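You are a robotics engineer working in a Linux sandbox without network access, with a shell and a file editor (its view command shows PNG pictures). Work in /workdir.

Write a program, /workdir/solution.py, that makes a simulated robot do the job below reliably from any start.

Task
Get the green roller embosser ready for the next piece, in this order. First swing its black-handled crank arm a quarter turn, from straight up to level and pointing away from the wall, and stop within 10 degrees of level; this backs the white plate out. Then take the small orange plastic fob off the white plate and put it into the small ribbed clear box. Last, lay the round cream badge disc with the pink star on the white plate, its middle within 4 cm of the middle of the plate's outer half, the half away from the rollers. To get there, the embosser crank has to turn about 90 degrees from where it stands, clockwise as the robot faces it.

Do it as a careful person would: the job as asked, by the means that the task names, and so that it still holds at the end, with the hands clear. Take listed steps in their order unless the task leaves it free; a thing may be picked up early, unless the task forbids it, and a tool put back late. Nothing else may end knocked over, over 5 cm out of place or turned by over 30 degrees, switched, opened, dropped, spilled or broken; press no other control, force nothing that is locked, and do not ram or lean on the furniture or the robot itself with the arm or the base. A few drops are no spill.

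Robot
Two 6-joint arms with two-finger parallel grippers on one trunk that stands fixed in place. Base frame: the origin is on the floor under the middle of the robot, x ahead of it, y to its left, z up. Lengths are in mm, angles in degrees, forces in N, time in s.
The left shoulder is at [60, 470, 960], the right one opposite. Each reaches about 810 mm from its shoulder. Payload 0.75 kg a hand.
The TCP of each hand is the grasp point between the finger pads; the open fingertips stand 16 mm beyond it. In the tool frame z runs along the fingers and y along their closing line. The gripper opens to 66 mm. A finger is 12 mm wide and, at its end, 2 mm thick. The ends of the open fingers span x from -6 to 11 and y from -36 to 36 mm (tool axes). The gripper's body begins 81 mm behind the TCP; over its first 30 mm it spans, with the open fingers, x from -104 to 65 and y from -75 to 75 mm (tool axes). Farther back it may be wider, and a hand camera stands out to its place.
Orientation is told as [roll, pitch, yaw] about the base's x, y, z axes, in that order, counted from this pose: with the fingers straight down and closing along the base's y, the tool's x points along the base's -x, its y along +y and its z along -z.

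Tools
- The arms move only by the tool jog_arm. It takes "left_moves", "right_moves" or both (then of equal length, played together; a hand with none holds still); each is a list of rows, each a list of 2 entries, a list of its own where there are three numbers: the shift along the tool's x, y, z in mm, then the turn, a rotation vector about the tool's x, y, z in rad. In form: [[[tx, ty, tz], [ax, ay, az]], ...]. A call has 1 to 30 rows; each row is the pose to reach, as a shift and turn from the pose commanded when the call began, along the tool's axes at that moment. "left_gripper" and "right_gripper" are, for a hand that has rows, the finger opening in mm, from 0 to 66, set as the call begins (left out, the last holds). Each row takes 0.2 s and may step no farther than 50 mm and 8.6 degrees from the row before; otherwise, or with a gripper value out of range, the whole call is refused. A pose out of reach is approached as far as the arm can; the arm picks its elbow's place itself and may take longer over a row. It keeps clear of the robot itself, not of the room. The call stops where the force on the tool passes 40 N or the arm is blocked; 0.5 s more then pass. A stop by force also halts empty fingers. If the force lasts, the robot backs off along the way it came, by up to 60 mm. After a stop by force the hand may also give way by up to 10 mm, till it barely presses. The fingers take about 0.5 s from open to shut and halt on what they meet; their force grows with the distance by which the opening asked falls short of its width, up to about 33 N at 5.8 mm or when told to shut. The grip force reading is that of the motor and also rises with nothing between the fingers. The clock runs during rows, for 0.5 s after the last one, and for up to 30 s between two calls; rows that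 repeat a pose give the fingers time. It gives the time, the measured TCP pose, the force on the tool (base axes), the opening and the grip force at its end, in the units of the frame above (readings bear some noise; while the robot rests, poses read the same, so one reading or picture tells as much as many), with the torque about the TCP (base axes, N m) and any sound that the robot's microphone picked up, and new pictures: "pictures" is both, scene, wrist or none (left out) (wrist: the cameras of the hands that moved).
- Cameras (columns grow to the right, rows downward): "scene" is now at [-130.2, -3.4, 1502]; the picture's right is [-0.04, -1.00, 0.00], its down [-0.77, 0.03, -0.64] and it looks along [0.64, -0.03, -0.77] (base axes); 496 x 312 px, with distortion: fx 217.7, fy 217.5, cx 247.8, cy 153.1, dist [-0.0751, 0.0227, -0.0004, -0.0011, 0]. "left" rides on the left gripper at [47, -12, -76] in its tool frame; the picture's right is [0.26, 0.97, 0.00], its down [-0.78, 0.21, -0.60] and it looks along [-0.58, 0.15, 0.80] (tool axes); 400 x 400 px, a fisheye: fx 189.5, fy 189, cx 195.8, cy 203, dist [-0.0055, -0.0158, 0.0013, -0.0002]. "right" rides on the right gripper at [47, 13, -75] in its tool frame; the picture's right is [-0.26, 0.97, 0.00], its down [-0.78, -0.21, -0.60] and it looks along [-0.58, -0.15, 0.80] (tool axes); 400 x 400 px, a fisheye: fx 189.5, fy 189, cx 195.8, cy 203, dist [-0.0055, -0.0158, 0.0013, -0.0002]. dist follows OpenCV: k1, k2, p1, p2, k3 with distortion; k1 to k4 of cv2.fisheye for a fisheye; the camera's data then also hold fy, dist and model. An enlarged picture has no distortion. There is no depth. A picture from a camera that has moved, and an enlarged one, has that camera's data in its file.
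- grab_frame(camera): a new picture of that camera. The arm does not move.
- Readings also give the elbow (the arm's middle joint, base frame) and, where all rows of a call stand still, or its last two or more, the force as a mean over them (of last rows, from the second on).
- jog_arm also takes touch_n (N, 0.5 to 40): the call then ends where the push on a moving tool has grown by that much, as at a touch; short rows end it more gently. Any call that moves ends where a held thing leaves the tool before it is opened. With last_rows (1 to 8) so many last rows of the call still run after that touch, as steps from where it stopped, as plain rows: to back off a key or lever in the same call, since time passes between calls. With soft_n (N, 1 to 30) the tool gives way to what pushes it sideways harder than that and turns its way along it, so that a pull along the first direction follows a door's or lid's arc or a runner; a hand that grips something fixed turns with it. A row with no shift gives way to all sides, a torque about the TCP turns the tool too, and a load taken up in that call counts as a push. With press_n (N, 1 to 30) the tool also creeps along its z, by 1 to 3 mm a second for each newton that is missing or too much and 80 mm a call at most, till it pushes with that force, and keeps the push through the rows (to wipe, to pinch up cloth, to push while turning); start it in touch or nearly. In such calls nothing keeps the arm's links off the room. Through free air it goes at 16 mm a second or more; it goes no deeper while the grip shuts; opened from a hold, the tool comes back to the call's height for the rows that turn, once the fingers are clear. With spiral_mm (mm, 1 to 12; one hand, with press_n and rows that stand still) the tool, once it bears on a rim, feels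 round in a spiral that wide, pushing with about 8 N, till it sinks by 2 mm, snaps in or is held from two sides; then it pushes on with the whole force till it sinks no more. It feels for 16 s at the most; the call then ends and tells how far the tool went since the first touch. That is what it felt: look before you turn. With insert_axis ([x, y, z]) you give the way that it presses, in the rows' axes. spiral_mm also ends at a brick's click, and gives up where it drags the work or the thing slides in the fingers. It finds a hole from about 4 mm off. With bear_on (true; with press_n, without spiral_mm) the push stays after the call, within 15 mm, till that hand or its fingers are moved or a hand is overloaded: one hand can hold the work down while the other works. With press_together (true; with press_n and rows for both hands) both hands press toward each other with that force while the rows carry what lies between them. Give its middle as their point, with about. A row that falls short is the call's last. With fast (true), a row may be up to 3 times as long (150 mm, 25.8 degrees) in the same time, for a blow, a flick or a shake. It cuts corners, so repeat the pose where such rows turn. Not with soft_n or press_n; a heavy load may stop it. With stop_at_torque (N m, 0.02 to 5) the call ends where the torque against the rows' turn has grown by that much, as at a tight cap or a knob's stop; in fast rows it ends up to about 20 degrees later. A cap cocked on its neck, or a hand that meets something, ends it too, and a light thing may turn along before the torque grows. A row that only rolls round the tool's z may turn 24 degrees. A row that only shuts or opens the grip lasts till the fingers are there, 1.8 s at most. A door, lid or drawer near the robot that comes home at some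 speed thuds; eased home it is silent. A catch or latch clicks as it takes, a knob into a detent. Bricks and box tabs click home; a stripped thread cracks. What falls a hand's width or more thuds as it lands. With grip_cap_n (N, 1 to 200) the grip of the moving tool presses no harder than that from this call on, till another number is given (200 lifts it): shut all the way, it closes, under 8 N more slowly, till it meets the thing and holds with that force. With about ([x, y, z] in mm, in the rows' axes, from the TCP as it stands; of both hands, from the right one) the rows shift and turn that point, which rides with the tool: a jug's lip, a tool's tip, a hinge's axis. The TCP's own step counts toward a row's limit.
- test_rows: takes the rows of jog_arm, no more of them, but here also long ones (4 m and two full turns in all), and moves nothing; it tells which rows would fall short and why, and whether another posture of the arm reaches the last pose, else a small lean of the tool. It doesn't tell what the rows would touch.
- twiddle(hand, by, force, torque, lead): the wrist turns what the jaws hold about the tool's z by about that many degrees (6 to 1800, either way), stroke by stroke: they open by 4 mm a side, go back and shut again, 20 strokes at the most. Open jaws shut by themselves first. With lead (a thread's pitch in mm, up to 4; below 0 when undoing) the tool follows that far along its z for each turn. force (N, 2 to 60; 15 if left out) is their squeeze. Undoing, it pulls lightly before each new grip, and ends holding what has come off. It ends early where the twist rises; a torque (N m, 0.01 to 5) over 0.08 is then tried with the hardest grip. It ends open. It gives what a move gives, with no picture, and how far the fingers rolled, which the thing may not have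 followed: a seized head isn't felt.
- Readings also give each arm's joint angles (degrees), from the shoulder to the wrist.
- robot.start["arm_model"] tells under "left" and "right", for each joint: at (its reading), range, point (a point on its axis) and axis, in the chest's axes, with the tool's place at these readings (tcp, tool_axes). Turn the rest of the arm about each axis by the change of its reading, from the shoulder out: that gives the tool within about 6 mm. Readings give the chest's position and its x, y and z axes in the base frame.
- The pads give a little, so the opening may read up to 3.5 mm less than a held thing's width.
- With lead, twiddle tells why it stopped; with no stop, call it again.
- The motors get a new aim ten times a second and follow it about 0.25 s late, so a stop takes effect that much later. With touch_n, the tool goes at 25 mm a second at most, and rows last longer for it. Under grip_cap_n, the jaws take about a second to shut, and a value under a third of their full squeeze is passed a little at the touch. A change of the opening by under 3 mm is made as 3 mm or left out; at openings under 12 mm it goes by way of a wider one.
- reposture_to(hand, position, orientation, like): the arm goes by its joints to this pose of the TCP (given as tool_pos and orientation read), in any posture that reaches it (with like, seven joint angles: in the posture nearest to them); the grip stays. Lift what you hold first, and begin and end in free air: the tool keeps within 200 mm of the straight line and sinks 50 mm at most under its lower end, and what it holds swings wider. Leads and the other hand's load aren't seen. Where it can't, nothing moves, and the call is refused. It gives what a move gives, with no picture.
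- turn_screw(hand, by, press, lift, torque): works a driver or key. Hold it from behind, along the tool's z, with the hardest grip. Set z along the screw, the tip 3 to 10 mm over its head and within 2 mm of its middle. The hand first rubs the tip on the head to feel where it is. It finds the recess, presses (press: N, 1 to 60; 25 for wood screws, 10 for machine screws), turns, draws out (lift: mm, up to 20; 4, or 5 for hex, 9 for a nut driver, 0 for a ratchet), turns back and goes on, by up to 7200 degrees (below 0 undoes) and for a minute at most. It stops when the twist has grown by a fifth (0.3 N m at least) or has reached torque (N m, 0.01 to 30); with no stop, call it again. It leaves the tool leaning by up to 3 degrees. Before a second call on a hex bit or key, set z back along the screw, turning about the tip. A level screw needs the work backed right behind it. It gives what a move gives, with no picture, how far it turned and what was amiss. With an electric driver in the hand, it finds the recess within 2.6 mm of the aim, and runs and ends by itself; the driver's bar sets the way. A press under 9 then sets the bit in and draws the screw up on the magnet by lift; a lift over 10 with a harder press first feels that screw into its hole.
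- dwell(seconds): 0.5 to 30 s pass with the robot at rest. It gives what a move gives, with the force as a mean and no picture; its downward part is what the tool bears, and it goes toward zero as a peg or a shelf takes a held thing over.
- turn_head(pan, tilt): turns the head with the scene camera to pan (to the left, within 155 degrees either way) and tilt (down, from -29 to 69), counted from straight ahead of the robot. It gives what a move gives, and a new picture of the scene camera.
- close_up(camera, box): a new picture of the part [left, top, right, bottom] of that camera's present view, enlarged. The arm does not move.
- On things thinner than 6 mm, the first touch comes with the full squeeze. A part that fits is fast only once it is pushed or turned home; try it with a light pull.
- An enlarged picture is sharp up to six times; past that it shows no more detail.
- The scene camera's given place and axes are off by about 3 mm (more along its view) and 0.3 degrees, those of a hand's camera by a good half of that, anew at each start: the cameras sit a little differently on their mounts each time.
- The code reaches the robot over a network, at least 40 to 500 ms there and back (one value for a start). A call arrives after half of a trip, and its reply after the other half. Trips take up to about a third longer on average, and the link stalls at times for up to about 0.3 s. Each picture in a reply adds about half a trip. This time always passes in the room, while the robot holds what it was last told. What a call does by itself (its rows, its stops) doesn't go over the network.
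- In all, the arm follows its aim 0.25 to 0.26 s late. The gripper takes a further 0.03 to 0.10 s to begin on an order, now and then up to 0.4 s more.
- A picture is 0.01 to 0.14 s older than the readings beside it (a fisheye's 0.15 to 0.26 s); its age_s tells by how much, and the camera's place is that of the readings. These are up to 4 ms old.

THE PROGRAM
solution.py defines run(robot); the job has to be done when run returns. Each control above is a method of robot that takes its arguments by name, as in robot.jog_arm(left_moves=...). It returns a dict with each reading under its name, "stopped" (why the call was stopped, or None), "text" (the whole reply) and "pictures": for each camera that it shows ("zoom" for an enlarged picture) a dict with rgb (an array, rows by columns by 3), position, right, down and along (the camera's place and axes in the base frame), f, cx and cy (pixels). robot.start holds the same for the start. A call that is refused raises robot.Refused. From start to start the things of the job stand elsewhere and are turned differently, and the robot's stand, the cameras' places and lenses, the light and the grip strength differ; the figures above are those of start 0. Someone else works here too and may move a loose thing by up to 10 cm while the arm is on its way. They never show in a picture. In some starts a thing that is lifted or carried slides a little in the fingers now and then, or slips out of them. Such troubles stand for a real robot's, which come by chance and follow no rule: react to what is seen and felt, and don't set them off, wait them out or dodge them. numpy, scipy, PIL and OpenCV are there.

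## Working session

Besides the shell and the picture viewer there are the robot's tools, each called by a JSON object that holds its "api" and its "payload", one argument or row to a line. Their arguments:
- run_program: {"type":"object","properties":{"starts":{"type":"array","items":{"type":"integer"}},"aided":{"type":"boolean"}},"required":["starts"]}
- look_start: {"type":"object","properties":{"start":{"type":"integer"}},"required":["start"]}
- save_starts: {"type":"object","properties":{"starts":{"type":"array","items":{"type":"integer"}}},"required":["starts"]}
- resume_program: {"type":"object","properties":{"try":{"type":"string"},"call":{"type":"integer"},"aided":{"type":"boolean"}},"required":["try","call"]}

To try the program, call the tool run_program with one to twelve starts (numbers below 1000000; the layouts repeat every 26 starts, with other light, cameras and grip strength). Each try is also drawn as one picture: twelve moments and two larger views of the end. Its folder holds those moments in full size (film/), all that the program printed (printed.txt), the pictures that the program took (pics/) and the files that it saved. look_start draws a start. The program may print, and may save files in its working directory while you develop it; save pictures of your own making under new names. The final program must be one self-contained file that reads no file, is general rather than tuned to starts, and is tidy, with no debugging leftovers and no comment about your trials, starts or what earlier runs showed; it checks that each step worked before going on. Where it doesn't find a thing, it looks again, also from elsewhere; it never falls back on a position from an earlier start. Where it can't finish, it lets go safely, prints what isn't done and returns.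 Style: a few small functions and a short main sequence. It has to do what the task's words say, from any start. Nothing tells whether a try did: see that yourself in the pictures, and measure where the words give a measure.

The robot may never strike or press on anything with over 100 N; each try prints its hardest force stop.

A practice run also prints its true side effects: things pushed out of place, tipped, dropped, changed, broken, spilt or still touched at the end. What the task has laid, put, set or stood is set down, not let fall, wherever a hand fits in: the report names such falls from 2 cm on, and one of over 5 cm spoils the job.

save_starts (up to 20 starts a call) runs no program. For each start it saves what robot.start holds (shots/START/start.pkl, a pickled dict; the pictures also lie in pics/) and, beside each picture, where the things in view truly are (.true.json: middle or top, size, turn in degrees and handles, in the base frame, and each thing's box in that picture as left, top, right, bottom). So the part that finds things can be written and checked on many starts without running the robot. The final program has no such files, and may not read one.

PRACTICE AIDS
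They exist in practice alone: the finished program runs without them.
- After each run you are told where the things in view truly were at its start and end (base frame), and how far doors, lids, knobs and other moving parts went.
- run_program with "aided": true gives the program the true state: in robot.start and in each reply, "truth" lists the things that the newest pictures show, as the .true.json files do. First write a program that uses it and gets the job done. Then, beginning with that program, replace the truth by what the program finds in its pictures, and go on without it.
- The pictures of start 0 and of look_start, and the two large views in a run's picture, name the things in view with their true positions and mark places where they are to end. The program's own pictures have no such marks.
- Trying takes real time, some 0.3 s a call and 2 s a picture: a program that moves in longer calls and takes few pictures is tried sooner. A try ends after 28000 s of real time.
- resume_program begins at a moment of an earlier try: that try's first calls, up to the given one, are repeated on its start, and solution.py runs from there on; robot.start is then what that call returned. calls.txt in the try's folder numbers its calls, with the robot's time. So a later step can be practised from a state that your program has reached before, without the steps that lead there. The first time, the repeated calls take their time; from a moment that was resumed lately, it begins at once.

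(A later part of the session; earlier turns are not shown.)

```bash
cd /workdir; cut -c1-230 runs/010_start0/log.txt | head -150
```

```text
  #1 t2 l tip[ 282.2  380.  1142. ] lag[ 2.2 -0.  -3. ] rot[ 0.2  0.8 -0. ] w65.9 f[10.9 -5.9 11.5] g0.0 s466 TRUE crank 0.0 pre[   0. -105.   35.]y-90t0 rib[  70. -275.   25.]y-90t0 pri[ -90. -270.    2.]y-90t0
  #2 t3 r tip[ 279.4 -379.4 1143.9] lag[-0.6  0.6 -1.1] rot[-0.5  0.5  0.1] w65.9 f[ -4.2  -3.5 -10.6] g0.1 s466
#6 SURVEY frame[376.5 250.7 800.8   0. ] crank -1.2 plate -54.6 fob[  -0.6 -104.4   31.     0. ]0.99 box[  71.5 -273.3    0.     1.2]0.84 badge[ -89.8 -269.6    0.    -2.1]0.93 
OVERVIEW
  #7 t15 l tip[ -43.2 -115.6  249.5] lag[-3.2  4.4 -0.5] rot[0.2 0.1 0.1] w65.9 f[-10.1  12.3  -6.5] g0.1 s499
TAKE_HANDLE
  #9 t19 l tip[122.6  37.5 253. ] lag[ 0.6 -1.   0.3] rot[-0.2  0.2 -0.2] w65.9 f[ 6.7 -1.1  5.6] g0.1 s430
  #10 LOOK crank handle[ 90.    0.  125.    0.7] sc0.91 tip[128.3  42.  259.3] shift[9.9 5.4 9.9] twist[-3.3  0.6  1.2]
  #11 t21 l tip[135.2  19.6 231.7] lag[-1.   0.9  5.2] rot[-0.3 -0.4  0.1] w65.9 f[-0.4  0.7  3.7] g0.1 s428
  #12 LOOK crank handle[ 90.    0.  125.    0.1] sc0.87 tip[134.4  19.1 230.7] shift[9.  4.8 9. ] twist[-2.4  0.6  1.6]
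  #13 t23 l tip[142.6   8.1 203.5] lag[-4.9  2.3 -0.9] rot[-0.1  0.5  0.1] w65.9 f[-13.9   5.2  -1.7] g0.1 s429
  #14 LOOK crank handle[ 90.    0.  125.    0.2] sc0.86 tip[143.2   8.1 203.2] shift[9.6 4.8 8.6] twist[-2.2  0.6  1.8]
  #15 t25 l tip[157.7  -5.7 193.6] lag[-3.   1.5 -0.6] rot[0.1 0.5 0. ] w65.9 f[-14.1   5.   -1. ] g0.0 s438
  #16 t26 l tip[158.1  -6.1 194. ] lag[-0.6  0.4  0. ] rot[ 0.   0.3 -0. ] w65.9 f[-0.5  0.9  3.6] g0.1 s438
  #17 t28 l tip[158.6  -6.8 194.3] lag[-0.2 -0.3  0.4] rot[-0.1  0.1 -0.2] w21.6 f[-5.6  1.1  0. ] g33.2 s438 TRUE crank 1.0
SWING_HANDLE
  #18 t32 l tip[163.7 -50.7 177.2] lag[5.1 4.7 9.9] rot[-0.6 -1.6  0.6] w21.6 f[-8.5 12.   0.8] g33.5 s527 TRUE crank 47.3 pre[   0. -119.   35.]y-90t0
  #20 t34 l tip[158.  -54.8 169.7] lag[ 5.2  6.4 11.4] rot[-0.1 -1.6  0.3] w21.6 f[-7.7 11.9  3.4] g33.5 s527 TRUE crank 53.0 pre[   0. -121.   35.]y-90t0
  #22 t35 l tip[155.4 -58.9 166.7] lag[-2.4 -2.5 -3.4] rot[-0.1  0.6 -0.1] w65.9 f[-3.2  1.7 -0.4] g0.1 s528 TRUE crank 53.2
  #23 t37 l tip[145.2 -65.1 238.1] lag[  0.5  -1.1 -13.6] rot[1.1 1.2 0.2] w65.9 f[-7.8  6.2 -8.5] g0.1 s560
  #24 LOOK crank handle[ 90.    0.  125.   51.8] sc0.93 tip[146.6 -67.3 232.6] shift[5.  1.5 2.6] twist[-0.9  1.9  0.5]
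TAKE_HANDLE
  #25 t40 l tip[122.5 -30.8 216.1] lag[  0.5  -2.3 -12. ] rot[ 0.8  1.7 -0.2] w65.9 f[15.4 -8.3  3.2] g0.0 s444
  #26 LOOK crank handle[ 90.    0.  125.   54.9] sc0.92 tip[125.8 -29.7 220.8] shift[8.3 2.6 7.3] twist[-2.   1.   1.4]
  #27 t42 l tip[135.4 -42.9 211.7] lag[-0.8  0.7  2.8] rot[-0.2  0.1  0.1] w65.9 f[-3.9  2.4  3.1] g0.1 s443
  #28 LOOK crank handle[ 90.    0.  125.   54.1] sc0.92 tip[135.9 -41.8 211.4] shift[8.7 3.7 7. ] twist[-2.   1.1  1.4]
  #29 t44 l tip[144.1 -54.4 175.4] lag[-3.3  1.5 -1.2] rot[0.1 0.4 0. ] w65.9 f[-14.4   6.8  -0.4] g0.0 s447
  #30 LOOK crank handle[ 90.    0.  125.   53.1] sc0.90 tip[143.7 -53.6 175.2] shift[8.4 4.5 6.9] twist[-1.9  1.1  1.9]
  #31 t46 l tip[156.  -62.6 164.1] lag[-3.1  2.8  0.1] rot[0.2 0.6 0. ] w65.9 f[-13.1   7.7  -1.8] g0.0 s455
  #32 t47 l tip[156.2 -64.7 162.4] lag[-2.7  2.  -0.2] rot[ 0.1  0.5 -0. ] w65.9 f[-12.9   6.8   1.5] g0.0 s455
  #33 t49 l tip[157.  -65.  162.7] lag[-1.9  1.7 -0. ] rot[ 0.1  0.3 -0.1] w21.6 f[-3.4  2.4  7.1] g33.1 s455 TRUE crank 53.3
SWING_HANDLE
  #34 t53 l tip[161.2 -71.8 123.7] lag[4.1 2.8 7.5] rot[-0.5 -1.2  0.2] w21.6 f[-7.2 11.6  0.5] g32.8 s514 TRUE crank 89.5 pre[   0. -132.   35.]y-90t0
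  #36 t54 l tip[157.4 -70.  120.5] lag[ 4.3  2.3 11.2] rot[-0.3 -1.2  0.2] w21.6 f[ 4.7 -2.5  9.5] g33.3 s514 TRUE crank 89.9
  #38 t56 l tip[156.7 -70.3 118.6] lag[-0.3  0.1 -0.3] rot[0.1 0.1 0. ] w65.9 f[-9.5  9.6 -0.9] g0.1 s514 TRUE crank 90.0
  #39 t58 l tip[146.8 -72.8 181.7] lag[  0.8   1.1 -22.2] rot[1.8 1.8 0.1] w65.9 f[ 0.5 -0.3 -9.4] g0.0 s539
  #40 LOOK crank handle[ 90.    0.  125.   89.4] sc0.90 tip[146.4 -78.2 181.7] shift[3.8 0.4 2.6] twist[-0.5  1.6  0.8]
  #41 t63 l tip[-92.9 129.3 340.2] lag[ 3.6 -0.1 -4. ] rot[0.1 0.3 0.1] w65.9 f[10.9 -6.9  8.7] g0.1 s458
  #42 t64 l tip[-95.  130.9 345.6] lag[-2.3  1.1 -1.2] rot[-0.3 -0.6 -0.1] w65.9 f[ -9.6   2.5 -11.2] g0.0 s462
#43 SURVEY frame[376.5 250.7 800.8   0. ] crank 89.1 plate -82.2 fob[  -0.7 -131.9   31.    -0.8]0.99 box[  71.2 -273.2    0.     1.1]0.84 badge[ -90.1 -269.6    0.    -3.6]0.94 
PICK
  #44 t73 l tip[  -2.9 -127.4  103.7] lag[-2.1  4.4  2.7] rot[ 0.4 -0.1  0.1] w65.9 f[-7.9  9.9  2.2] g0.0 s476
  #45 LOOK fob[   0.2 -132.3   31.    -0.2] sc0.99 tip[  -2.  -127.   104.7] shift[4.6 0.8 3.6] twist[-2.2  2.1  1.7]
  #46 t75 l tip[   1.8 -136.3   67. ] lag[-0.5  0.5  3.7] rot[-0.  -0.   0.2] w65.9 f[-5.1  7.1  3.6] g0.1 s476
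  #47 LOOK fob[   0.  -132.5   31.    -0.1] sc0.90 tip[   1.5 -136.6   66.7] shift[4.4 0.5 3.3] twist[-1.9  1.9  1.9]
  #48 t77 l tip[   0.2 -135.5   48.6] lag[-0.4 -2.6  5.3] rot[-0.3 -0.4  0.4] w65.9 f[ 2.2 -1.9  5.9] g0.0 s470
  #49 LOOK fob[  -0.  -132.6   31.     0.2] sc0.85 tip[   0.5 -135.9   48.4] shift[4.7 0.2 3.1] twist[-1.8  1.8  2. ]
  #50 t78 l tip[  -0.8 -132.8   44.7] lag[-1.2 -2.8  2.9] rot[ 0.  -0.2  0.3] w65.9 f[ 3.4 -4.8  4.5] g0.0 s467
  #51 LOOK fob[  -0.3 -132.8   31.     0. ] sc0.85 tip[  -1.3 -133.1   44.5] shift[ 4.2 -0.1  2.9] twist[-1.8  1.8  2. ]
  HOMED fob cost 13.3 lean 5 heading -91 tip[  -0.3 -132.8   31.5]
TOUCH_DOWN
  #52 t80 l tip[   0.9 -132.4   37.8] lag[ 0.  -2.4  5.2] rot[-0.2 -0.5  0.2] w65.9 f[ 1.2 -2.9  6.2] g0.1 s465
  #53 t81 l tip[   1.4 -132.2   34.8] lag[ 0.5 -2.2  4.7] rot[-0.2 -0.5  0.2] w65.9 f[ 1.8 -2.   7. ] g0.1 s465
  #54 t83 l tip[   1.8 -132.2   32.9] lag[ 0.9 -2.2  5.3] rot[-0.2 -0.4  0.2] w65.9 f[-0.1 -0.7  6.3] g0.1 s465
  #55 t84 l tip[   1.9 -132.7   32.7] lag[ 1.  -2.6  7.6] rot[-0.3 -0.5  0.2] w65.9 f[ 1.2 -2.3 12.5] g0.1 s465 TRUE crank 91.5 pre[   0. -133.   35.]y-90t0
  #56 LOOK fob[  -0.6 -133.3   31.     0.6] sc0.83 tip[   1.5 -132.3   32.5] shift[3.8 0.3 2.7] twist[-1.7  1.6  2.4]
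  #57 t88 l tip[  -5.  -136.4   31.9] lag[-5.4 -6.7  7. ] rot[-0.7  0.1 -0. ] w29.2 f[-3.  -3.4 12.9] g15.1 s464 TRUE crank 106.4 pre[  -4. -137.   35.]y-91t0
  #58 t90 l tip[  -9.2 -131.3   55.3] lag[ -4.2   5.1 -19.5] rot[ 2.1  1.5 -0.1] w29.2 f[ 0.1  1.3 -9.5] g14.6 s472 TRUE pre[  -8. -132.   59.]y-91t2
  #59 t93 l tip[  70.6 -274.3  103.9] lag[-0.7 -1.  -1.1] rot[0.6 0.  0. ] w29.2 f[-19.1  20.9  -2.8] g15.1 s591 TRUE pre[  73. -272.  110.]y-90t15
  #60 LOOK box[  70.2 -274.4    0.    -0.1] sc0.48 tip[  73. -272.  105.] shift[6.3 2.5 3.8] twist[-2.7  1.9  1. ]
  #61 t96 l tip[  71.3 -274.1   79.6] lag[ 0.4 -0.8 -1.4] rot[ 0.2  0.4 -0.1] w29.2 f[ 5.9 -5.5  4.6] g15.5 s584 TRUE pre[  72. -275.   84.]y-89t15
  #62 LOOK box[  70.2 -274.2    0.    -0.4] sc0.46 tip[  71.7 -274.4   79.7] shift[6.7 2.2 3.8] twist[-2.7  1.9  1. ]
  #63 t98 l tip[  70.1 -272.4   62.8] lag[ 0.3  0.9 -4.6] rot[ 0.7  0.3 -0.1] w29.2 f[ 10.  -11.3   3.5] g15.9 s580 TRUE pre[  70. -273.   67.]y-89t14
  #64 LOOK box[  70.5 -274.5    0.     0.1] sc0.36 tip[  70.  -272.9   62.9] shift[6.7 1.8 3.9] twist[-2.8  1.8  1.1]
  #65 t101 l tip[  69.4 -273.5   65.1] lag[-0.9  2.  -5.5] rot[ 0.7  0.3 -0.2] w29.2 f[-18.3  20.8  -3.6] g15.8 s580 TRUE pre[  69. -274.   69.]y-89t14
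  #66 LOOK box[  70.3 -274.2    0.    -0.5] sc0.37 tip[  69.3 -273.1   65. ] shift[6.6 2.2 3.7] twist[-2.9  1.6  1. ]
  HOMED box cost 12.6 lean 20 heading -89 tip[  70.3 -274.2   11.4]
LOWER_INTO_BOX
  #67 t104 l tip[  73.1 -276.4   37.3] lag[ 2.  -0.3  3.8] rot[ 0.2 -0.5  0. ] w29.2 f[ 3.1 -3.1  6.3] g14.8 s578 TRUE pre[  73. -277.   42.]y-89t14
  #68 t106 l tip[  70.7 -274.2   14.1] lag[ 2.4 -0.3  4.5] rot[ 0.1 -0.5  0. ] w29.2 f[ 3.6 -3.3  5.6] g15.7 s571 TRUE pre[  71. -275.   18.]y-88t14
RELEASE
  #69 t108 l tip[  70.3 -273.9   11.9] lag[1.9 0.  2.3] rot[ 0.3 -0.3  0. ] w36.0 f[-12.7  16.6   3. ] g0.1 s572 TRUE pre[  70. -275.    8.]y-87t0 rib[  69. -275.   25.]y-90t0
  #70 t111 l tip[  66.  -269.9   54.5] lag[ -4.3   3.9 -30.4] rot[ 2.2  2.  -0.3] w36.4 f[ 0.1  1.  -8.5] g0.0 s583 TRUE pre[  69. -275.    8.]y-87t0 rib[  68. -274.   25.]y-89t0
  #71 t116 l tip[-95.3 127.5 337. ] lag[ 1.1 -1.9 -7.2] rot[ 0.2  1.2 -0.2] w36.4 f[ 2.3 -1.2 -4.4] g0.0 s456
  #72 t118 l tip[-92.4 132.9 346. ] lag[-2.5  1.3 -1.9] rot[-0.2 -0.2 -0. ] w65.9 f[ -7.7   2.3 -12.8] g0.0 s463
#73 SURVEY frame[376.5 250.7 800.8   0. ] crank 111.4 plate -87.3 fob[  73.3 -274.7    0.     3. ]0.91 box[  69.5 -272.3    0.     1.7]0.84 badge[ -90.  -269.5    0.    -6.4]0.93 
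TAKE_HANDLE
  #74 t126 l tip[122.3 -69.3 168.2] lag[0.3 0.5 6.2] rot[-0.5 -0.3 -0.2] w65.9 f[ 1.9 -1.8  6.7] g0.0 s489
  #75 LOOK crank handle[ 90.    0.  125.  107.9] sc0.82 tip[119.1 -69.  166.6] shift[3.4 2.5 2.2] twist[-2.   1.4  1.2]
  #76 t128 l tip[132.6 -70.8 129. ] lag[-3.9  1.1  0.7] rot[ 0.1  0.2 -0.2] w65.9 f[-12.4   9.2   0.3] g0.1 s489
  #77 LOOK crank handle[ 90.    0.  125.  107.6] sc0.84 tip[132.5 -70.3 128.1] shift[3.3 3.1 1.2] twist[-2.4  1.1  1.5]
  #78 t130 l tip[147.5 -71.6 113.9] lag[-2.9  1.   0.4] rot[0.4 0.2 0.1] w65.9 f[-13.1  10.3   0.4] g0.1 s496
  #79 LOOK crank handle[ 90.    0.  125.  105.9] sc0.92 tip[148.1 -71.9 114.1] shift[4.  2.7 1.4] twist[-1.8  1.2  1.6]
  #80 t132 l tip[157.1 -74.1  99.9] lag[-1.6 -1.   4. ] rot[0.2 0.  0.1] w65.9 f[-4.   1.2  4.2] g0.0 s496
  #81 t133 l tip[157.1 -73.1  96.5] lag[-0.2 -2.   4.2] rot[-0.  -0.1 -0. ] w65.9 f[ 3.4 -3.7  5. ] g0.0 s494
  #82 t136 l tip[156.6 -72.2  95.4] lag[-0.8 -1.1  3.1] rot[ 0.1  0.  -0.1] w21.6 f[ 1.7 -2.3  6.1] g33.0 s493 TRUE crank 106.5
SWING_HANDLE
  #83 t139 l tip[154.6 -77.5 101.2] lag[ -2.1   0.  -15.1] rot[ 1.5  1.4 -0.6] w21.2 f[14.2 -9.4 -1.2] g32.7 s473 TRUE crank 99.1
  #85 t141 l tip[157.4 -74.4 105.7] lag[ -2.4   1.3 -25.9] rot[1.3 2.  0.1] w21.6 f[  4.7  -3.  -15.4] g33.7 s475 TRUE crank 97.4
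  #87 t142 l tip[157.4 -72.8 110.5] lag[ -2.6   2.5 -32.1] rot[1.5 2.7 0.5] w21.6 f[ 10.9  -5.4 -16.8] g33.3 s479 TRUE crank 93.9
  #89 t144 l tip[157.7 -70.3 114.2] lag[ -2.6   3.2 -34.9] rot[1.6 3.  0.6] w21.6 f[  7.8  -3.7 -17. ] g32.7 s481 TRUE crank 91.2
  #90 t145 l tip[156.7 -72.2 117.5] lag[-0.9 -2.   3.3] rot[-0.2 -0.3 -0.2] w65.5 f[ 0.1 -0.1  5.8] g0.0 s481 TRUE crank 91.1
  #91 t147 l tip[146.2 -66.  180. ] lag[ -1.    0.6 -22.9] rot[1.6 2.1 0.2] w65.5 f[-0.1 -0.1 -9.8] g0.0 s503
  #92 LOOK crank handle[ 90.    0.  125.   91.8] sc0.91 tip[144.6 -74.7 182.9] shift[6.  1.6 5.6] twist[-1.9  1.5  1.3]
  #93 t152 l tip[-95.3 127.5 337.4] lag[ 1.1 -1.9 -6.8] rot[ 0.   0.8 -0.1] w65.5 f[ 2.7 -1.9 -8. ] g0.0 s454
  #94 t153 l tip[-93.6 132.6 349.3] lag[-3.2  1.6 -0.5] rot[-0.5 -0.5 -0.2] w65.5 f[ -9.8   3.5 -12.5] g0.1 s463
#95 SURVEY frame[376.5 250.7 800.8   0. ] crank 89.8 plate -82.4 fob[  73.3 -274.7    0.     5.5]0.91 box[  69.3 -272.3    0.     1.8]0.84 badge[ -89.9 -269.5    0.    -4.6]0.93 
PICK
  #96 t162 l tip[ -89.6 -266.8   69.4] lag[ 0.3  2.6 -0.6] rot[ 0.3 -0.4  0.2] w65.5 f[-7.6 17.3  0. ] g0.1 s553
  #97 LOOK badge[ -91.6 -269.7    0.    -2.2] sc0.94 tip[ -93.8 -269.1   65.7] shift[ 1.8 -0.7  1.9] twist[-0.9  2.2  1.1]
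  #98 t165 l tip[ -91.4 -274.3   39.6] lag[ 0.5 -1.9  4. ] rot[ 0.  -0.7  0.1] w65.5 f[ 1.5 -5.   4.8] g0.0 s548
  #99 LOOK badge[ -94.  -268.7    0.    -1.1] sc0.94 tip[ -93.8 -273.    39.2] shift[-0.5  0.6  1.6] twist[-1.1  1.9  0.8]
  #100 t167 l tip[ -93.5 -268.5   17.2] lag[ 1.1 -1.7  5.1] rot[-0.1 -0.7 -0.3] w65.5 f[ 1.5 -3.3  5.5] g0.1 s542
  #101 LOOK badge[ -94.5 -268.5    0.    -0.2] sc0.93 tip[ -93.6 -268.2   17.2] shift[-0.6  0.9  1.6] twist[-1.5  1.8  1. ]
  HOMED badge cost 0.5 lean 0 heading -60 tip[ -94.5 -268.5    0. ]
TOUCH_DOWN
  #102 t169 l tip[ -93.6 -268.5    4.2] lag[ 2.1 -1.7  5.3] rot[-0.1 -0.7 -0.2] w65.5 f[ 2.7 -4.3  4.9] g0.1 s541
  #103 t170 l tip[ -93.4 -267.9    1.1] lag[ 2.3 -1.1  4.7] rot[-0.2 -0.7 -0.1] w65.5 f[ 2.2 -4.4  5.9] g0.1 s540
  #104 t171 l tip[ -93.3 -268.4   -0.4] lag[ 2.3 -1.6  5.7] rot[-0.3 -0.7 -0.1] w65.5 f[ 1.9 -4.3 10.4] g0.0 s540
  #105 t172 l tip[ -93.2 -268.4   -0.4] lag[ 2.4 -1.6  8.2] rot[-0.3 -0.7  0. ] w65.5 f[ 1.2 -5.2 12.2] g0.1 s540
  #106 LOOK badge[ -94.8 -268.7    0.     6.2] sc0.84 tip[ -93.3 -268.6   -0.3] shift[-0.6  0.7  1.7] twist[-1.8  1.8  1.4]
  #107 t175 l tip[ -90.5 -267.1   -0.5] lag[ 5.1 -0.1  8. ] rot[-0.2 -1.   0.3] w56.5 f[  5.8 -11.8  15.3] g15.0 s539 TRUE pri[ -86. -268.    2.]y-89t0
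  #108 t177 l tip[ -92.5 -260.2   17.9] lag[ -2.    6.9 -24.6] rot[ 2.6  0.8 -0.2] w56.5 f[-0.4  1.2 -8.7] g15.1 s544 TRUE pri[ -88. -261.   20.]y-89t2
  #109 t180 l tip[  -2.  -132.3   68.4] lag[-2.   0.2 -1.6] rot[ 0.4  0.1 -0.1] w56.5 f[ 5.8 -7.8  3.2] g14.4 s490 TRUE pri[   3. -133.   70.]y-105t1
  #110 LOOK plate[  0.  -82.3   0.    0. ] sc0.40 tip[   2.1 -132.6   69.4] shift[3.5 0.4 2.7] twist[-2.   1.8  1.7]
  #111 t182 l tip[   3.5 -134.4   42.7] lag[ 1.5 -1.9  6.1] rot[-0.2 -0.4 -0.1] w56.5 f[ 2.6 -2.6  5.9] g14.4 s483 TRUE pri[   4. -135.   43.]y-105t1
  #112 LOOK plate[  0. -82.   0.   0.] sc0.36 tip[   3.4 -134.9   42.1] shift[ 3.4 -0.2  2.1] twist[-1.8  1.6  1.8] TRUE pri[   4. -134.   43.]y-105t1
  #113 t184 l tip[   2.8 -139.2   31.6] lag[ 4.3 -9.1 21.7] rot[-2.  -1.4 -0. ] w56.5 f[ 5.8 -9.4 25.3] g14.3 s479 TRUE crank 108.7 pri[   3. -139.   33.]y-105t1
  #114 LOOK plate[  0.  -81.9   0.    0. ] sc0.30 tip[   2.5 -139.3   31.3] shift[ 3.1 -0.2  1.8] twist[-1.7  1.5  1.9]
   TEXT t: 185.5 | left_tool_pos: [374.8, 106.6, 846.7] | left_orientation: [2.9, -2.5, -76.6] | left_ft_force: [-4.1, 2.7, -0.4] | left_mean force: [7.98, -12.21, 38.51] | left_torque: [-0.27, -0.14, -0.01] | left_width: 56.5 | l
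!! send the left arm was stopped: stopped in row 4 (left hand): the force on the tool passed its limit at 43 N (the readings are from after the stop); the commanded pose is now the measured one
!! home_in the left arm was stopped: stopped in row 4 (left hand): the force on the tool passed its limit at 43 N (the readings are from after the stop); the commanded pose is now the measured one
PUT_BACK
  #116 t189 l tip[ -92.6 -266.6   43.4] lag[2.  1.9 3.4] rot[ 0.3 -0.7  0. ] w56.5 f[-8.5 21.8 -1.1] g14.5 s546 TRUE crank 117.7 pri[ -92. -266.   46.]y-90t3
  #118 t191 l tip[ -93.4 -269.7   18.1] lag[3.1 0.7 5.5] rot[ 0.3 -0.7  0.1] w56.5 f[-2.1  6.8  4.2] g15.3 s546 TRUE pri[ -92. -271.   22.]y-90t3
TOUCH_DOWN
   TEXT t: 193.1 | left_tool_pos: [280.7, -23.5, 821.6] | left_orientation: [2.8, 0.2, -61.7] | left_ft_force: [-3.3, 7.7, -0.9] | left_mean force: [2.3, -4.25, 5.53] | left_torque: [-0.25, -0.24, -0.02] | left_width: 32.4 | left_
!! send the left arm was stopped: stopped in row 5 (left hand): the held thing left the tool; the commanded pose is now the measured one
!! touch_down the left arm was stopped: stopped in row 5 (left hand): the held thing left the tool; the commanded pose is now the measured one
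!! put_back the left arm was stopped: stopped in row 5 (left hand): the held thing left the tool; the commanded pose is now the measured one
PUT_BACK
!! send the badge slipped out
!! put_back the badge slipped out
  #121 t201 l tip[-95.5 133.2 339.1] lag[ 1.   3.8 -5.1] rot[-0.7  0.9 -0.1] w0.0 f[ 0.9 -1.  -8.7] g26.2 s459 TRUE pri[ -92. -272.    2.]y-87t0
  #122 t202 l tip[-96.5 135.6 344.8] lag[-2.5  5.1 -0.4] rot[-1.2 -0.1  0.1] w65.9 f[ -7.7   1.6 -11.6] g0.0 s463
#123 SURVEY frame[376.5 250.7 800.8   0. ] crank 120.7 plate -90.8 fob[  73.2 -274.6    0.     3.6]0.90 box[  69.5 -272.2    0.     1.8]0.84 badge[ -92.3 -271.4    0.    -1.3]0.94 
TAKE_HANDLE
  #124 t211 l tip[121.2 -64.7 159.1] lag[-0.8 -0.3  8.1] rot[-1.3 -0.3  0.3] w65.9 f[ 2.  -2.1  6.3] g0.2 s482
  #125 LOOK crank handle[ 90.    0.  125.  118.8] sc0.78 tip[122.8 -62.9 160.4] shift[4.  3.1 2.4] twist[-2.2  1.3  1.2]
  #126 t213 l tip[133.4 -65.8 118.3] lag[-4.2 -0.4  4.9] rot[-0.9  0.2 -0.1] w65.9 f[-14.1   9.1   1.9] g0.1 s483
  #127 LOOK crank handle[ 90.    0.  125.  119.4] sc0.80 tip[133.5 -65.  116. ] shift[4.1 3.9 0.1] twist[-2.1  1.   1.6]
  #128 t215 l tip[146.8 -65.3  98.1] lag[-4.  -0.4  3.1] rot[-0.4  0.5  0.1] w65.9 f[-14.7   9.4   0.3] g0.0 s488
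  #129 LOOK crank handle[ 90.    0.  125.  118.3] sc0.87 tip[147.3 -66.   98.9] shift[4.6 3.3 0.8] twist[-1.8  1.2  1.6]
  #130 t217 l tip[158.  -69.   85.8] lag[-1.8 -3.4  7.7] rot[-1.1 -0.1  0.2] w65.9 f[-2.9  1.4  5.2] g0.0 s489
  #131 t218 l tip[157.7 -69.3  82. ] lag[ 0.2 -6.6  8.3] rot[-1.2 -0.6 -0.4] w65.2 f[10.8 -9.7  6.7] g0.1 s486 TRUE crank 132.7
  #132 t220 l tip[160.6 -59.3  80.4] lag[3.  3.4 6.8] rot[-0.4 -0.3  0.3] w21.6 f[ 3.5 -0.6  8.7] g32.7 s485 TRUE crank 127.6
SWING_HANDLE
  #133 t224 l tip[156.6 -74.  102.1] lag[ -4.   -0.7 -11.8] rot[ 0.6  1.6 -1.2] w21.6 f[ 9.8 -6.1  1.5] g32.8 s449 TRUE crank 104.6
  #135 t226 l tip[160.7 -69.4 105.3] lag[ -4.6   0.9 -20.8] rot[ 0.5  2.1 -0.8] w21.6 f[  0.2  -0.3 -14. ] g33.0 s450 TRUE crank 104.1
  #137 t227 l tip[161.2 -68.1 109.2] lag[ -4.6   1.7 -26.2] rot[ 0.5  2.9 -0.3] w21.6 f[  3.4  -3.2 -15.2] g33.4 s453 TRUE crank 101.8
```

```bash
cd /workdir; cut -c1-200 runs/010_start5/log.txt | sed -n 38,125p
```

```text
  #40 t67 l tip[-90.8  28.3 345.2] lag[ 2.3 -0.8 -2.4] rot[ 0.   0.3 -0.2] w66.0 f[ 4.4 -4.2  2.4] g0.0 s466
#41 SURVEY frame[371.5 346.6 793.8  -0.1] crank 92.5 plate -83.3 fob[  -0.6 -133.    31.     0.8]0.99 box[  71.3 -274.8    0.     0.5]0.88 badge[ -90.4 -270.6    0.    -2.9]0.94 
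PICK
  #42 t75 l tip[  -2.6 -129.7  100.2] lag[-2.   3.4 -0.8] rot[0.2 0.5 0.2] w66.0 f[-10.9   9.7  -1.6] g0.0 s427
  #43 LOOK fob[   0.2 -132.9   31.    -0. ] sc0.99 tip[  -1.3 -131.1   99.1] shift[-0.2 -5.5 -4.7] twist[-2.2  1.2  0.9]
  #44 t78 l tip[   3.8 -136.4   70.6] lag[ 1.5 -0.1  3.8] rot[-0.3 -0.2  0.2] w66.0 f[ 3.  -1.5  6.1] g0.1 s423
  #45 LOOK fob[   0.2 -133.    31.    -0. ] sc0.94 tip[   3.3 -136.3   70.5] shift[-0.7 -5.5 -4.7] twist[-2.   1.   1.1]
  #46 t80 l tip[   0.2 -134.4   46.7] lag[ 1.6 -1.5  3.5] rot[-0.3 -0.4 -0. ] w66.0 f[ 3.8 -2.6  6.2] g0.1 s415
  #47 LOOK fob[  -0.1 -133.    31.     0.3] sc0.89 tip[   0.2 -134.3   46.2] shift[-0.7 -5.4 -5.3] twist[-1.7  1.   1.2]
  HOMED fob cost 1.6 lean 0 heading -89 tip[  -0.1 -133.    31. ]
TOUCH_DOWN
  #48 t82 l tip[  -1.  -133.6   35.7] lag[ 0.7 -2.1  4.2] rot[-0.3 -0.4 -0.1] w66.0 f[ 3.  -3.1  6.5] g0.0 s411
  #49 t84 l tip[  -0.8 -133.3   32.5] lag[ 0.9 -1.8  3.5] rot[-0.3 -0.4 -0.1] w66.0 f[ 3.8 -2.7  6.5] g0.0 s410
  #50 t85 l tip[  -0.7 -133.4   31.9] lag[ 1.  -1.9  5.4] rot[-0.3 -0.4 -0.1] w66.0 f[ 0.5 -2.9 10.9] g0.1 s410
  #51 LOOK fob[   0.3 -133.2   31.     0. ] sc0.83 tip[  -0.4 -133.3   31.5] shift[-0.4 -5.3 -5.7] twist[-1.8  1.1  1.2]
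  #52 t89 l tip[  -3.1 -134.6   31.1] lag[-1.7 -3.2  5. ] rot[-0.4 -0.1 -0.2] w29.2 f[ 1.2 -4.9 14.1] g14.4 s410 TRUE crank 97.5 pre[  -4. -135.   36.]y-89t0
  #53 t91 l tip[  -5.8 -130.6   61.1] lag[ -2.7   4.  -13. ] rot[1.6 1.4 0.2] w29.2 f[-1.2  2.7 -9. ] g14.1 s420 TRUE pre[  -7. -132.   65.]y-89t2
  #54 t94 l tip[  70.9 -272.1  102.4] lag[-0.4  2.7 -2.6] rot[0.5 0.2 0.2] w29.2 f[-19.5  21.8  -5.4] g13.8 s572 TRUE pre[  70. -273.  104.]y-91t3
  #55 LOOK box[  72.8 -277.5    0.     0.5] sc0.42 tip[  71.4 -276.7  111.5] shift[ 0.  -9.9  3.4] twist[-0.3  2.8  0.2]
  #56 t97 l tip[  72.9 -278.1   70.9] lag[ -0.3   2.1 -11.7] rot[1.3 0.8 0. ] w29.2 f[ 15.4 -16.6   2.6] g14.5 s558 TRUE pre[  72. -274.   63.]y-90t2
  #57 LOOK box[  65.  -279.6    0.     0.2] sc0.48 tip[  71.3 -278.    69.9] shift[-1.6 -9.8  2.3] twist[0.1 3.1 0.4]
  #58 t100 l tip[  64.7 -278.4   58. ] lag[ -0.6   3.4 -19.6] rot[1.8 1.3 0.1] w29.2 f[ 19.7 -20.6  -0.6] g14.2 s549 TRUE pre[  66. -274.   52.]y-90t1
  #59 LOOK box[  70.8 -279.5    0.     0.4] sc0.58 tip[  65.3 -277.5   53.6] shift[-0.9 -8.9 -2.1] twist[0.8 3.2 0.8]
  #60 t102 l tip[  68.1 -280.2   67.9] lag[ -3.3   2.7 -17.8] rot[1.7 1.2 0.2] w29.2 f[-7.1  7.5 -7.1] g14.2 s555 TRUE pre[  68. -276.   66.]y-90t1
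  #61 LOOK box[  68.3 -278.4    0.     0.2] sc0.41 tip[  68.6 -280.5   66. ] shift[-0.4 -9.2 -4. ] twist[0.6 3.3 0.5] TRUE pre[  68. -277.   66.]y-90t1
  #62 t104 l tip[  69.2 -280.4   66.9] lag[ -2.4   0.7 -16.9] rot[1.6 1.1 0.1] w29.2 f[ 7.9 -8.9 -3. ] g13.8 s555 TRUE pre[  69. -277.   67.]y-90t2
  #63 LOOK box[  69.7 -278.1    0.     0.1] sc0.38 tip[  69.9 -280.2   64.8] shift[ 0.3 -9.  -6.1] twist[0.5 3.4 0.5]
  #64 t107 l tip[  69.5 -277.4   63.4] lag[ -2.6   1.3 -19.5] rot[1.9 1.3 0.1] w29.2 f[ 17.8 -22.    0.3] g14.0 s554 TRUE pre[  68. -274.   66.]y-90t1
  #65 LOOK box[  69.9 -278.4    0.     0.3] sc0.62 tip[  69.4 -277.5   63.3] shift[ 0.2 -9.  -6.2] twist[0.9 3.3 0.7]
  HOMED box cost 0.8 lean 0 heading -90 tip[  69.9 -278.4    3. ]
LOWER_INTO_BOX
  #66 t110 l tip[  72.7 -281.1   49.6] lag[ 0.2 -1.4  2.2] rot[ 0.2 -0.1 -0.1] w29.2 f[ 3.6 -5.9  5.7] g13.7 s547 TRUE pre[  72. -277.   52.]y-90t3
  #67 t112 l tip[  70.5 -278.7    7.1] lag[ 0.8 -1.6  4.3] rot[ 0.1 -0.2 -0.2] w29.2 f[ 2.2 -3.6  8.1] g13.9 s537 TRUE pre[  70. -275.    9.]y-89t3
RELEASE
  #68 t115 l tip[  70.6 -278.8    7.1] lag[ 0.9 -1.7  4.3] rot[ 0.1 -0.2 -0.2] w36.2 f[-0.3  0.9 -1.1] g0.0 s537 TRUE pre[  67. -273.    8.]y-87t0 rib[  67. -274.   25.]y-88t0
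  #69 t118 l tip[  67.2 -275.    56.3] lag[ -3.4   3.8 -23.8] rot[2.  1.9 0.1] w36.2 f[-1.4  1.4 -8.4] g0.0 s550 TRUE pre[  65. -272.    8.]y-87t0 rib[  65. -273.   25.]y-88t0
  #70 t123 l tip[-90.2  31.5 344.9] lag[ 1.3 -1.7 -6.2] rot[ 0.3  1.  -0.3] w36.2 f[-0.7 -1.5 -9.3] g0.1 s461
  #71 t124 l tip[-93.6  26.2 344.3] lag[-2.2  2.1 -0.6] rot[0.  0.  0.2] w66.0 f[ -8.4   5.2 -13.3] g0.1 s464
#72 SURVEY frame[371.5 346.6 793.8  -0.1] crank 99.4 plate -85.3 fob[  69.4 -273.5    0.     2.3]0.90 box[  66.3 -273.1    0.     2.3]0.86 badge[ -90.5 -270.6    0.    -2.5]0.94 
TAKE_HANDLE
  #73 t132 l tip[122.2 -73.7 180.6] lag[0.2 0.3 3.5] rot[-0.1  0.  -0.1] w66.0 f[ 2.9 -1.   7.2] g0.2 s433
  #74 LOOK crank handle[ 90.    0.  125.   98.5] sc0.83 tip[120.7 -68.2 183.4] shift[-1.2 -3.5 -3.5] twist[-1.3  0.7  0.6]
  #75 t135 l tip[133.6 -72.4 141.1] lag[-3.  2. -2.] rot[0.  0.4 0. ] w66.0 f[-14.    8.6  -2.3] g0.1 s440
  #76 LOOK crank handle[ 90.    0.  125.   97.8] sc0.85 tip[132.9 -72.  140.4] shift[-1.8 -3.  -4.1] twist[-1.5  0.5  0.8]
  #77 t137 l tip[144.4 -76.9 126.1] lag[-5.1 -0.6 -2.5] rot[ 0.2  0.8 -0. ] w66.0 f[-15.3   6.   -0.8] g0.1 s447
  #78 LOOK crank handle[ 90.    0.  125.   97.2] sc0.90 tip[145.2 -76.4 126.4] shift[-1.  -2.5 -3.9] twist[-1.5  0.7  0.8]
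  #79 t139 l tip[158.1 -75.1 109.1] lag[-2.9 -1.3 -0.9] rot[ 0.1  0.4 -0.2] w66.0 f[-4.8  2.1  1.8] g0.1 s448
  #80 t141 l tip[159.  -75.5 109.1] lag[ 0.3 -2.4  0.8] rot[-0.1  0.1 -0.1] w66.0 f[ 5.  -3.   5.6] g0.0 s447
  #81 t143 l tip[158.9 -75.4 108.7] lag[ 0.2 -2.3  0.4] rot[-0.1  0.1 -0.1] w21.5 f[ 5.6 -3.5  4.5] g25.2 s447 TRUE crank 97.6
SWING_HANDLE
  #82 t147 l tip[158.1 -76.5 104.7] lag[ -0.8   0.3 -13.5] rot[ 0.8  1.7 -0.4] w21.5 f[14.3 -7.4  0. ] g25.0 s442 TRUE crank 98.8
  #84 t148 l tip[159.  -74.6 107.9] lag[ -1.3   1.2 -24. ] rot[ 0.7  2.2 -0. ] w21.5 f[  8.6  -2.1 -14.8] g25.5 s444 TRUE crank 97.0
  #86 t150 l tip[159.5 -74.1 117.4] lag[ -1.4   2.1 -25. ] rot[0.8 2.4 0.5] w21.5 f[  5.8  -0.5 -14.9] g24.8 s449 TRUE crank 90.6
  #88 t152 l tip[159.3 -73.5 118.7] lag[-0.3 -0.8  2. ] rot[-0.2 -0.  -0.1] w65.8 f[-2.8  2.1  2.6] g0.1 s449 TRUE crank 90.3
  #89 t154 l tip[149.1 -69.9 185.3] lag[ -0.2   1.3 -19.2] rot[0.9 1.9 0.3] w65.8 f[-2.2  1.9 -9.7] g0.1 s474
  #90 LOOK crank handle[ 90.    0.  125.   90.9] sc0.92 tip[148.4 -75.2 187.2] shift[ 0.2 -3.8 -2.2] twist[-1.8  0.9  0.3]
  #91 t159 l tip[-89.   32.1 344.2] lag[ 2.5 -1.  -7. ] rot[0.5 0.9 0.2] w65.8 f[ 0.3 -1.5 -8.9] g0.0 s464
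  #92 t160 l tip[-90.6  29.2 344.8] lag[ 0.7 -0.2 -4.2] rot[ 0.4  0.8 -0. ] w65.8 f[-1.1 -0.1 -5. ] g0.2 s465
#93 SURVEY frame[371.5 346.6 793.8  -0.1] crank 91.0 plate -83.0 fob[  69.5 -273.4    0.     2.9]0.91 box[  66.3 -273.     0.     2.2]0.86 badge[ -90.4 -270.6    0.    -2.5]0.94 
PICK
  #94 t171 l tip[ -90.5 -266.2   69.4] lag[-0.1  4.4 -0.6] rot[0.8 0.3 0.7] w65.8 f[-7.4 14.8  0.5] g0.1 s468
  #95 LOOK badge[ -91.2 -269.7    0.    -1.9] sc0.95 tip[ -94.6 -267.3   64.5] shift[-3.8 -4.9 -7.1] twist[-1.3  1.1  0.6]
  #96 t173 l tip[ -90.2 -275.8   39.1] lag[ 0.9 -1.8  3.5] rot[ 0.  -0.3  0.1] w65.8 f[ 0.9 -3.3  5.5] g0.0 s462
  #97 LOOK badge[ -94.  -268.6    0.    -0.5] sc0.94 tip[ -92.2 -274.4   39.2] shift[-5.8 -3.5 -7. ] twist[-1.5  0.6  0.1]
  #98 t175 l tip[ -93.8 -268.9   15.4] lag[ 1.1 -2.1  2.9] rot[-0.1 -0.4 -0.3] w65.8 f[ 1.9 -4.5  5.8] g0.1 s457
  #99 LOOK badge[ -94.9 -268.2    0.     0.8] sc0.94 tip[ -94.3 -268.5   15.7] shift[-6.3 -3.1 -6.7] twist[-1.8  0.5  0.1]
  HOMED badge cost 0.6 lean 0 heading -60 tip[ -94.9 -268.2    0. ]
TOUCH_DOWN
  #100 t177 l tip[ -94.4 -268.     4.3] lag[ 1.6 -1.8  3.2] rot[-0.3 -0.3 -0.3] w65.8 f[ 2.1 -4.7  4.7] g0.0 s454
  #101 t179 l tip[ -94.5 -267.8    1.4] lag[ 1.5 -1.6  2.8] rot[-0.3 -0.3 -0.3] w65.8 f[ 1.9 -3.6  5.6] g0.1 s454
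  #102 t180 l tip[ -94.4 -267.8   -0.4] lag[ 1.6 -1.6  3.5] rot[-0.3 -0.3 -0.3] w65.8 f[ 1.6 -3.   9.2] g0.0 s453
  #103 t181 l tip[ -94.3 -267.8   -0.4] lag[ 1.7 -1.7  6. ] rot[-0.3 -0.3 -0.1] w65.5 f[ 0.4 -2.8 13.8] g0.0 s453
  #104 LOOK badge[ -94.9 -268.1    0.     6. ] sc0.84 tip[ -93.9 -267.5   -0.4] shift[-5.9 -2.9 -6.7] twist[-2.   0.6  0.3]
  #105 t184 l tip[ -91.  -266.1   -0.6] lag[ 4.6 -0.2  5.8] rot[-0.1 -0.7 -0. ] w56.5 f[-1.8  6.6  8.2] g14.7 s454 TRUE pri[ -86. -267.    2.]y-89t0
  #106 t186 l tip[ -93.5 -259.5   25.3] lag[ -2.4   6.6 -17.1] rot[ 2.1  0.8 -0.1] w56.5 f[-0.8  2.5 -8.9] g14.6 s459 TRUE pri[ -89. -261.   28.]y-89t1
  #107 t190 l tip[   0.9 -134.    73.6] lag[ 0.9 -1.1  3.6] rot[-0.  -0.3  0. ] w56.5 f[ 2.3 -2.1  7.4] g14.6 s430 TRUE pri[   6. -137.   76.]y-104t2
  #108 LOOK plate[  0.  -82.7   0.    0. ] sc0.46 tip[   5.9 -136.4   75.8] shift[-0.9 -5.3 -4.6] twist[-2.1  1.   1. ]
  #109 t192 l tip[   0.5 -132.6   34.6] lag[ 1.4 -1.   3.2] rot[-0.3 -0.1  0.3] w56.5 f[ 1.4 -1.   5.1] g14.8 s412 TRUE pri[   1. -132.   35.]y-104t2
  #110 LOOK plate[  0.  -82.3   0.    0. ] sc0.40 tip[   0.3 -132.7   34.1] shift[-1.1 -5.4 -5.1] twist[-1.6  0.9  1.3]
  #111 t194 l tip[   1.3 -139.2   32.1] lag[ 2.7 -8.  19.3] rot[-1.4 -1.1  0.3] w56.8 f[ 0.2 -3.7 32. ] g14.6 s411 TRUE crank 111.7 pri[   2. -139.   33.]y-105t1
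  #112 LOOK plate[  0.  -82.2   0.    0. ] sc0.27 tip[   0.8 -139.1   31.8] shift[-1.6 -5.2 -5.4] twist[-1.5  0.7  1.2] TRUE crank 111.8
   TEXT t: 195.7 | left_tool_pos: [372.9, 208.4, 847.3] | left_orientation: [2.1, -0.8, -76.6] | left_ft_force: [-7.2, 5.7, -1.3] | left_torque: [-0.31, -0.26, 0.07] | left_width: 56.5 | left_grip_for
!! send the left arm was stopped: stopped in row 3 (left hand): the force on the tool passed its limit at 52 N (the readings are from after the stop); the commanded pose is now the measured one
!! home_in the left arm was stopped: stopped in row 3 (left hand): the force on the tool passed its limit at 52 N (the readings are from after the stop); the commanded pose is now the measured one
PUT_BACK
  #114 t199 l tip[ -92.4 -264.6   41.7] lag[2.6 3.6 1.7] rot[ 0.4 -0.3 -0. ] w56.5 f[-6.9 15.   0.4] g14.6 s456 TRUE crank 121.4 pri[ -92. -264.   43.]y-90t2
  #116 t202 l tip[ -94.7 -271.4   18.6] lag[2.8 0.3 4.3] rot[ 0.1 -0.3 -0.1] w56.5 f[0.  2.2 4.4] g14.2 s456 TRUE pri[ -89. -270.   14.]y-90t2
TOUCH_DOWN
```

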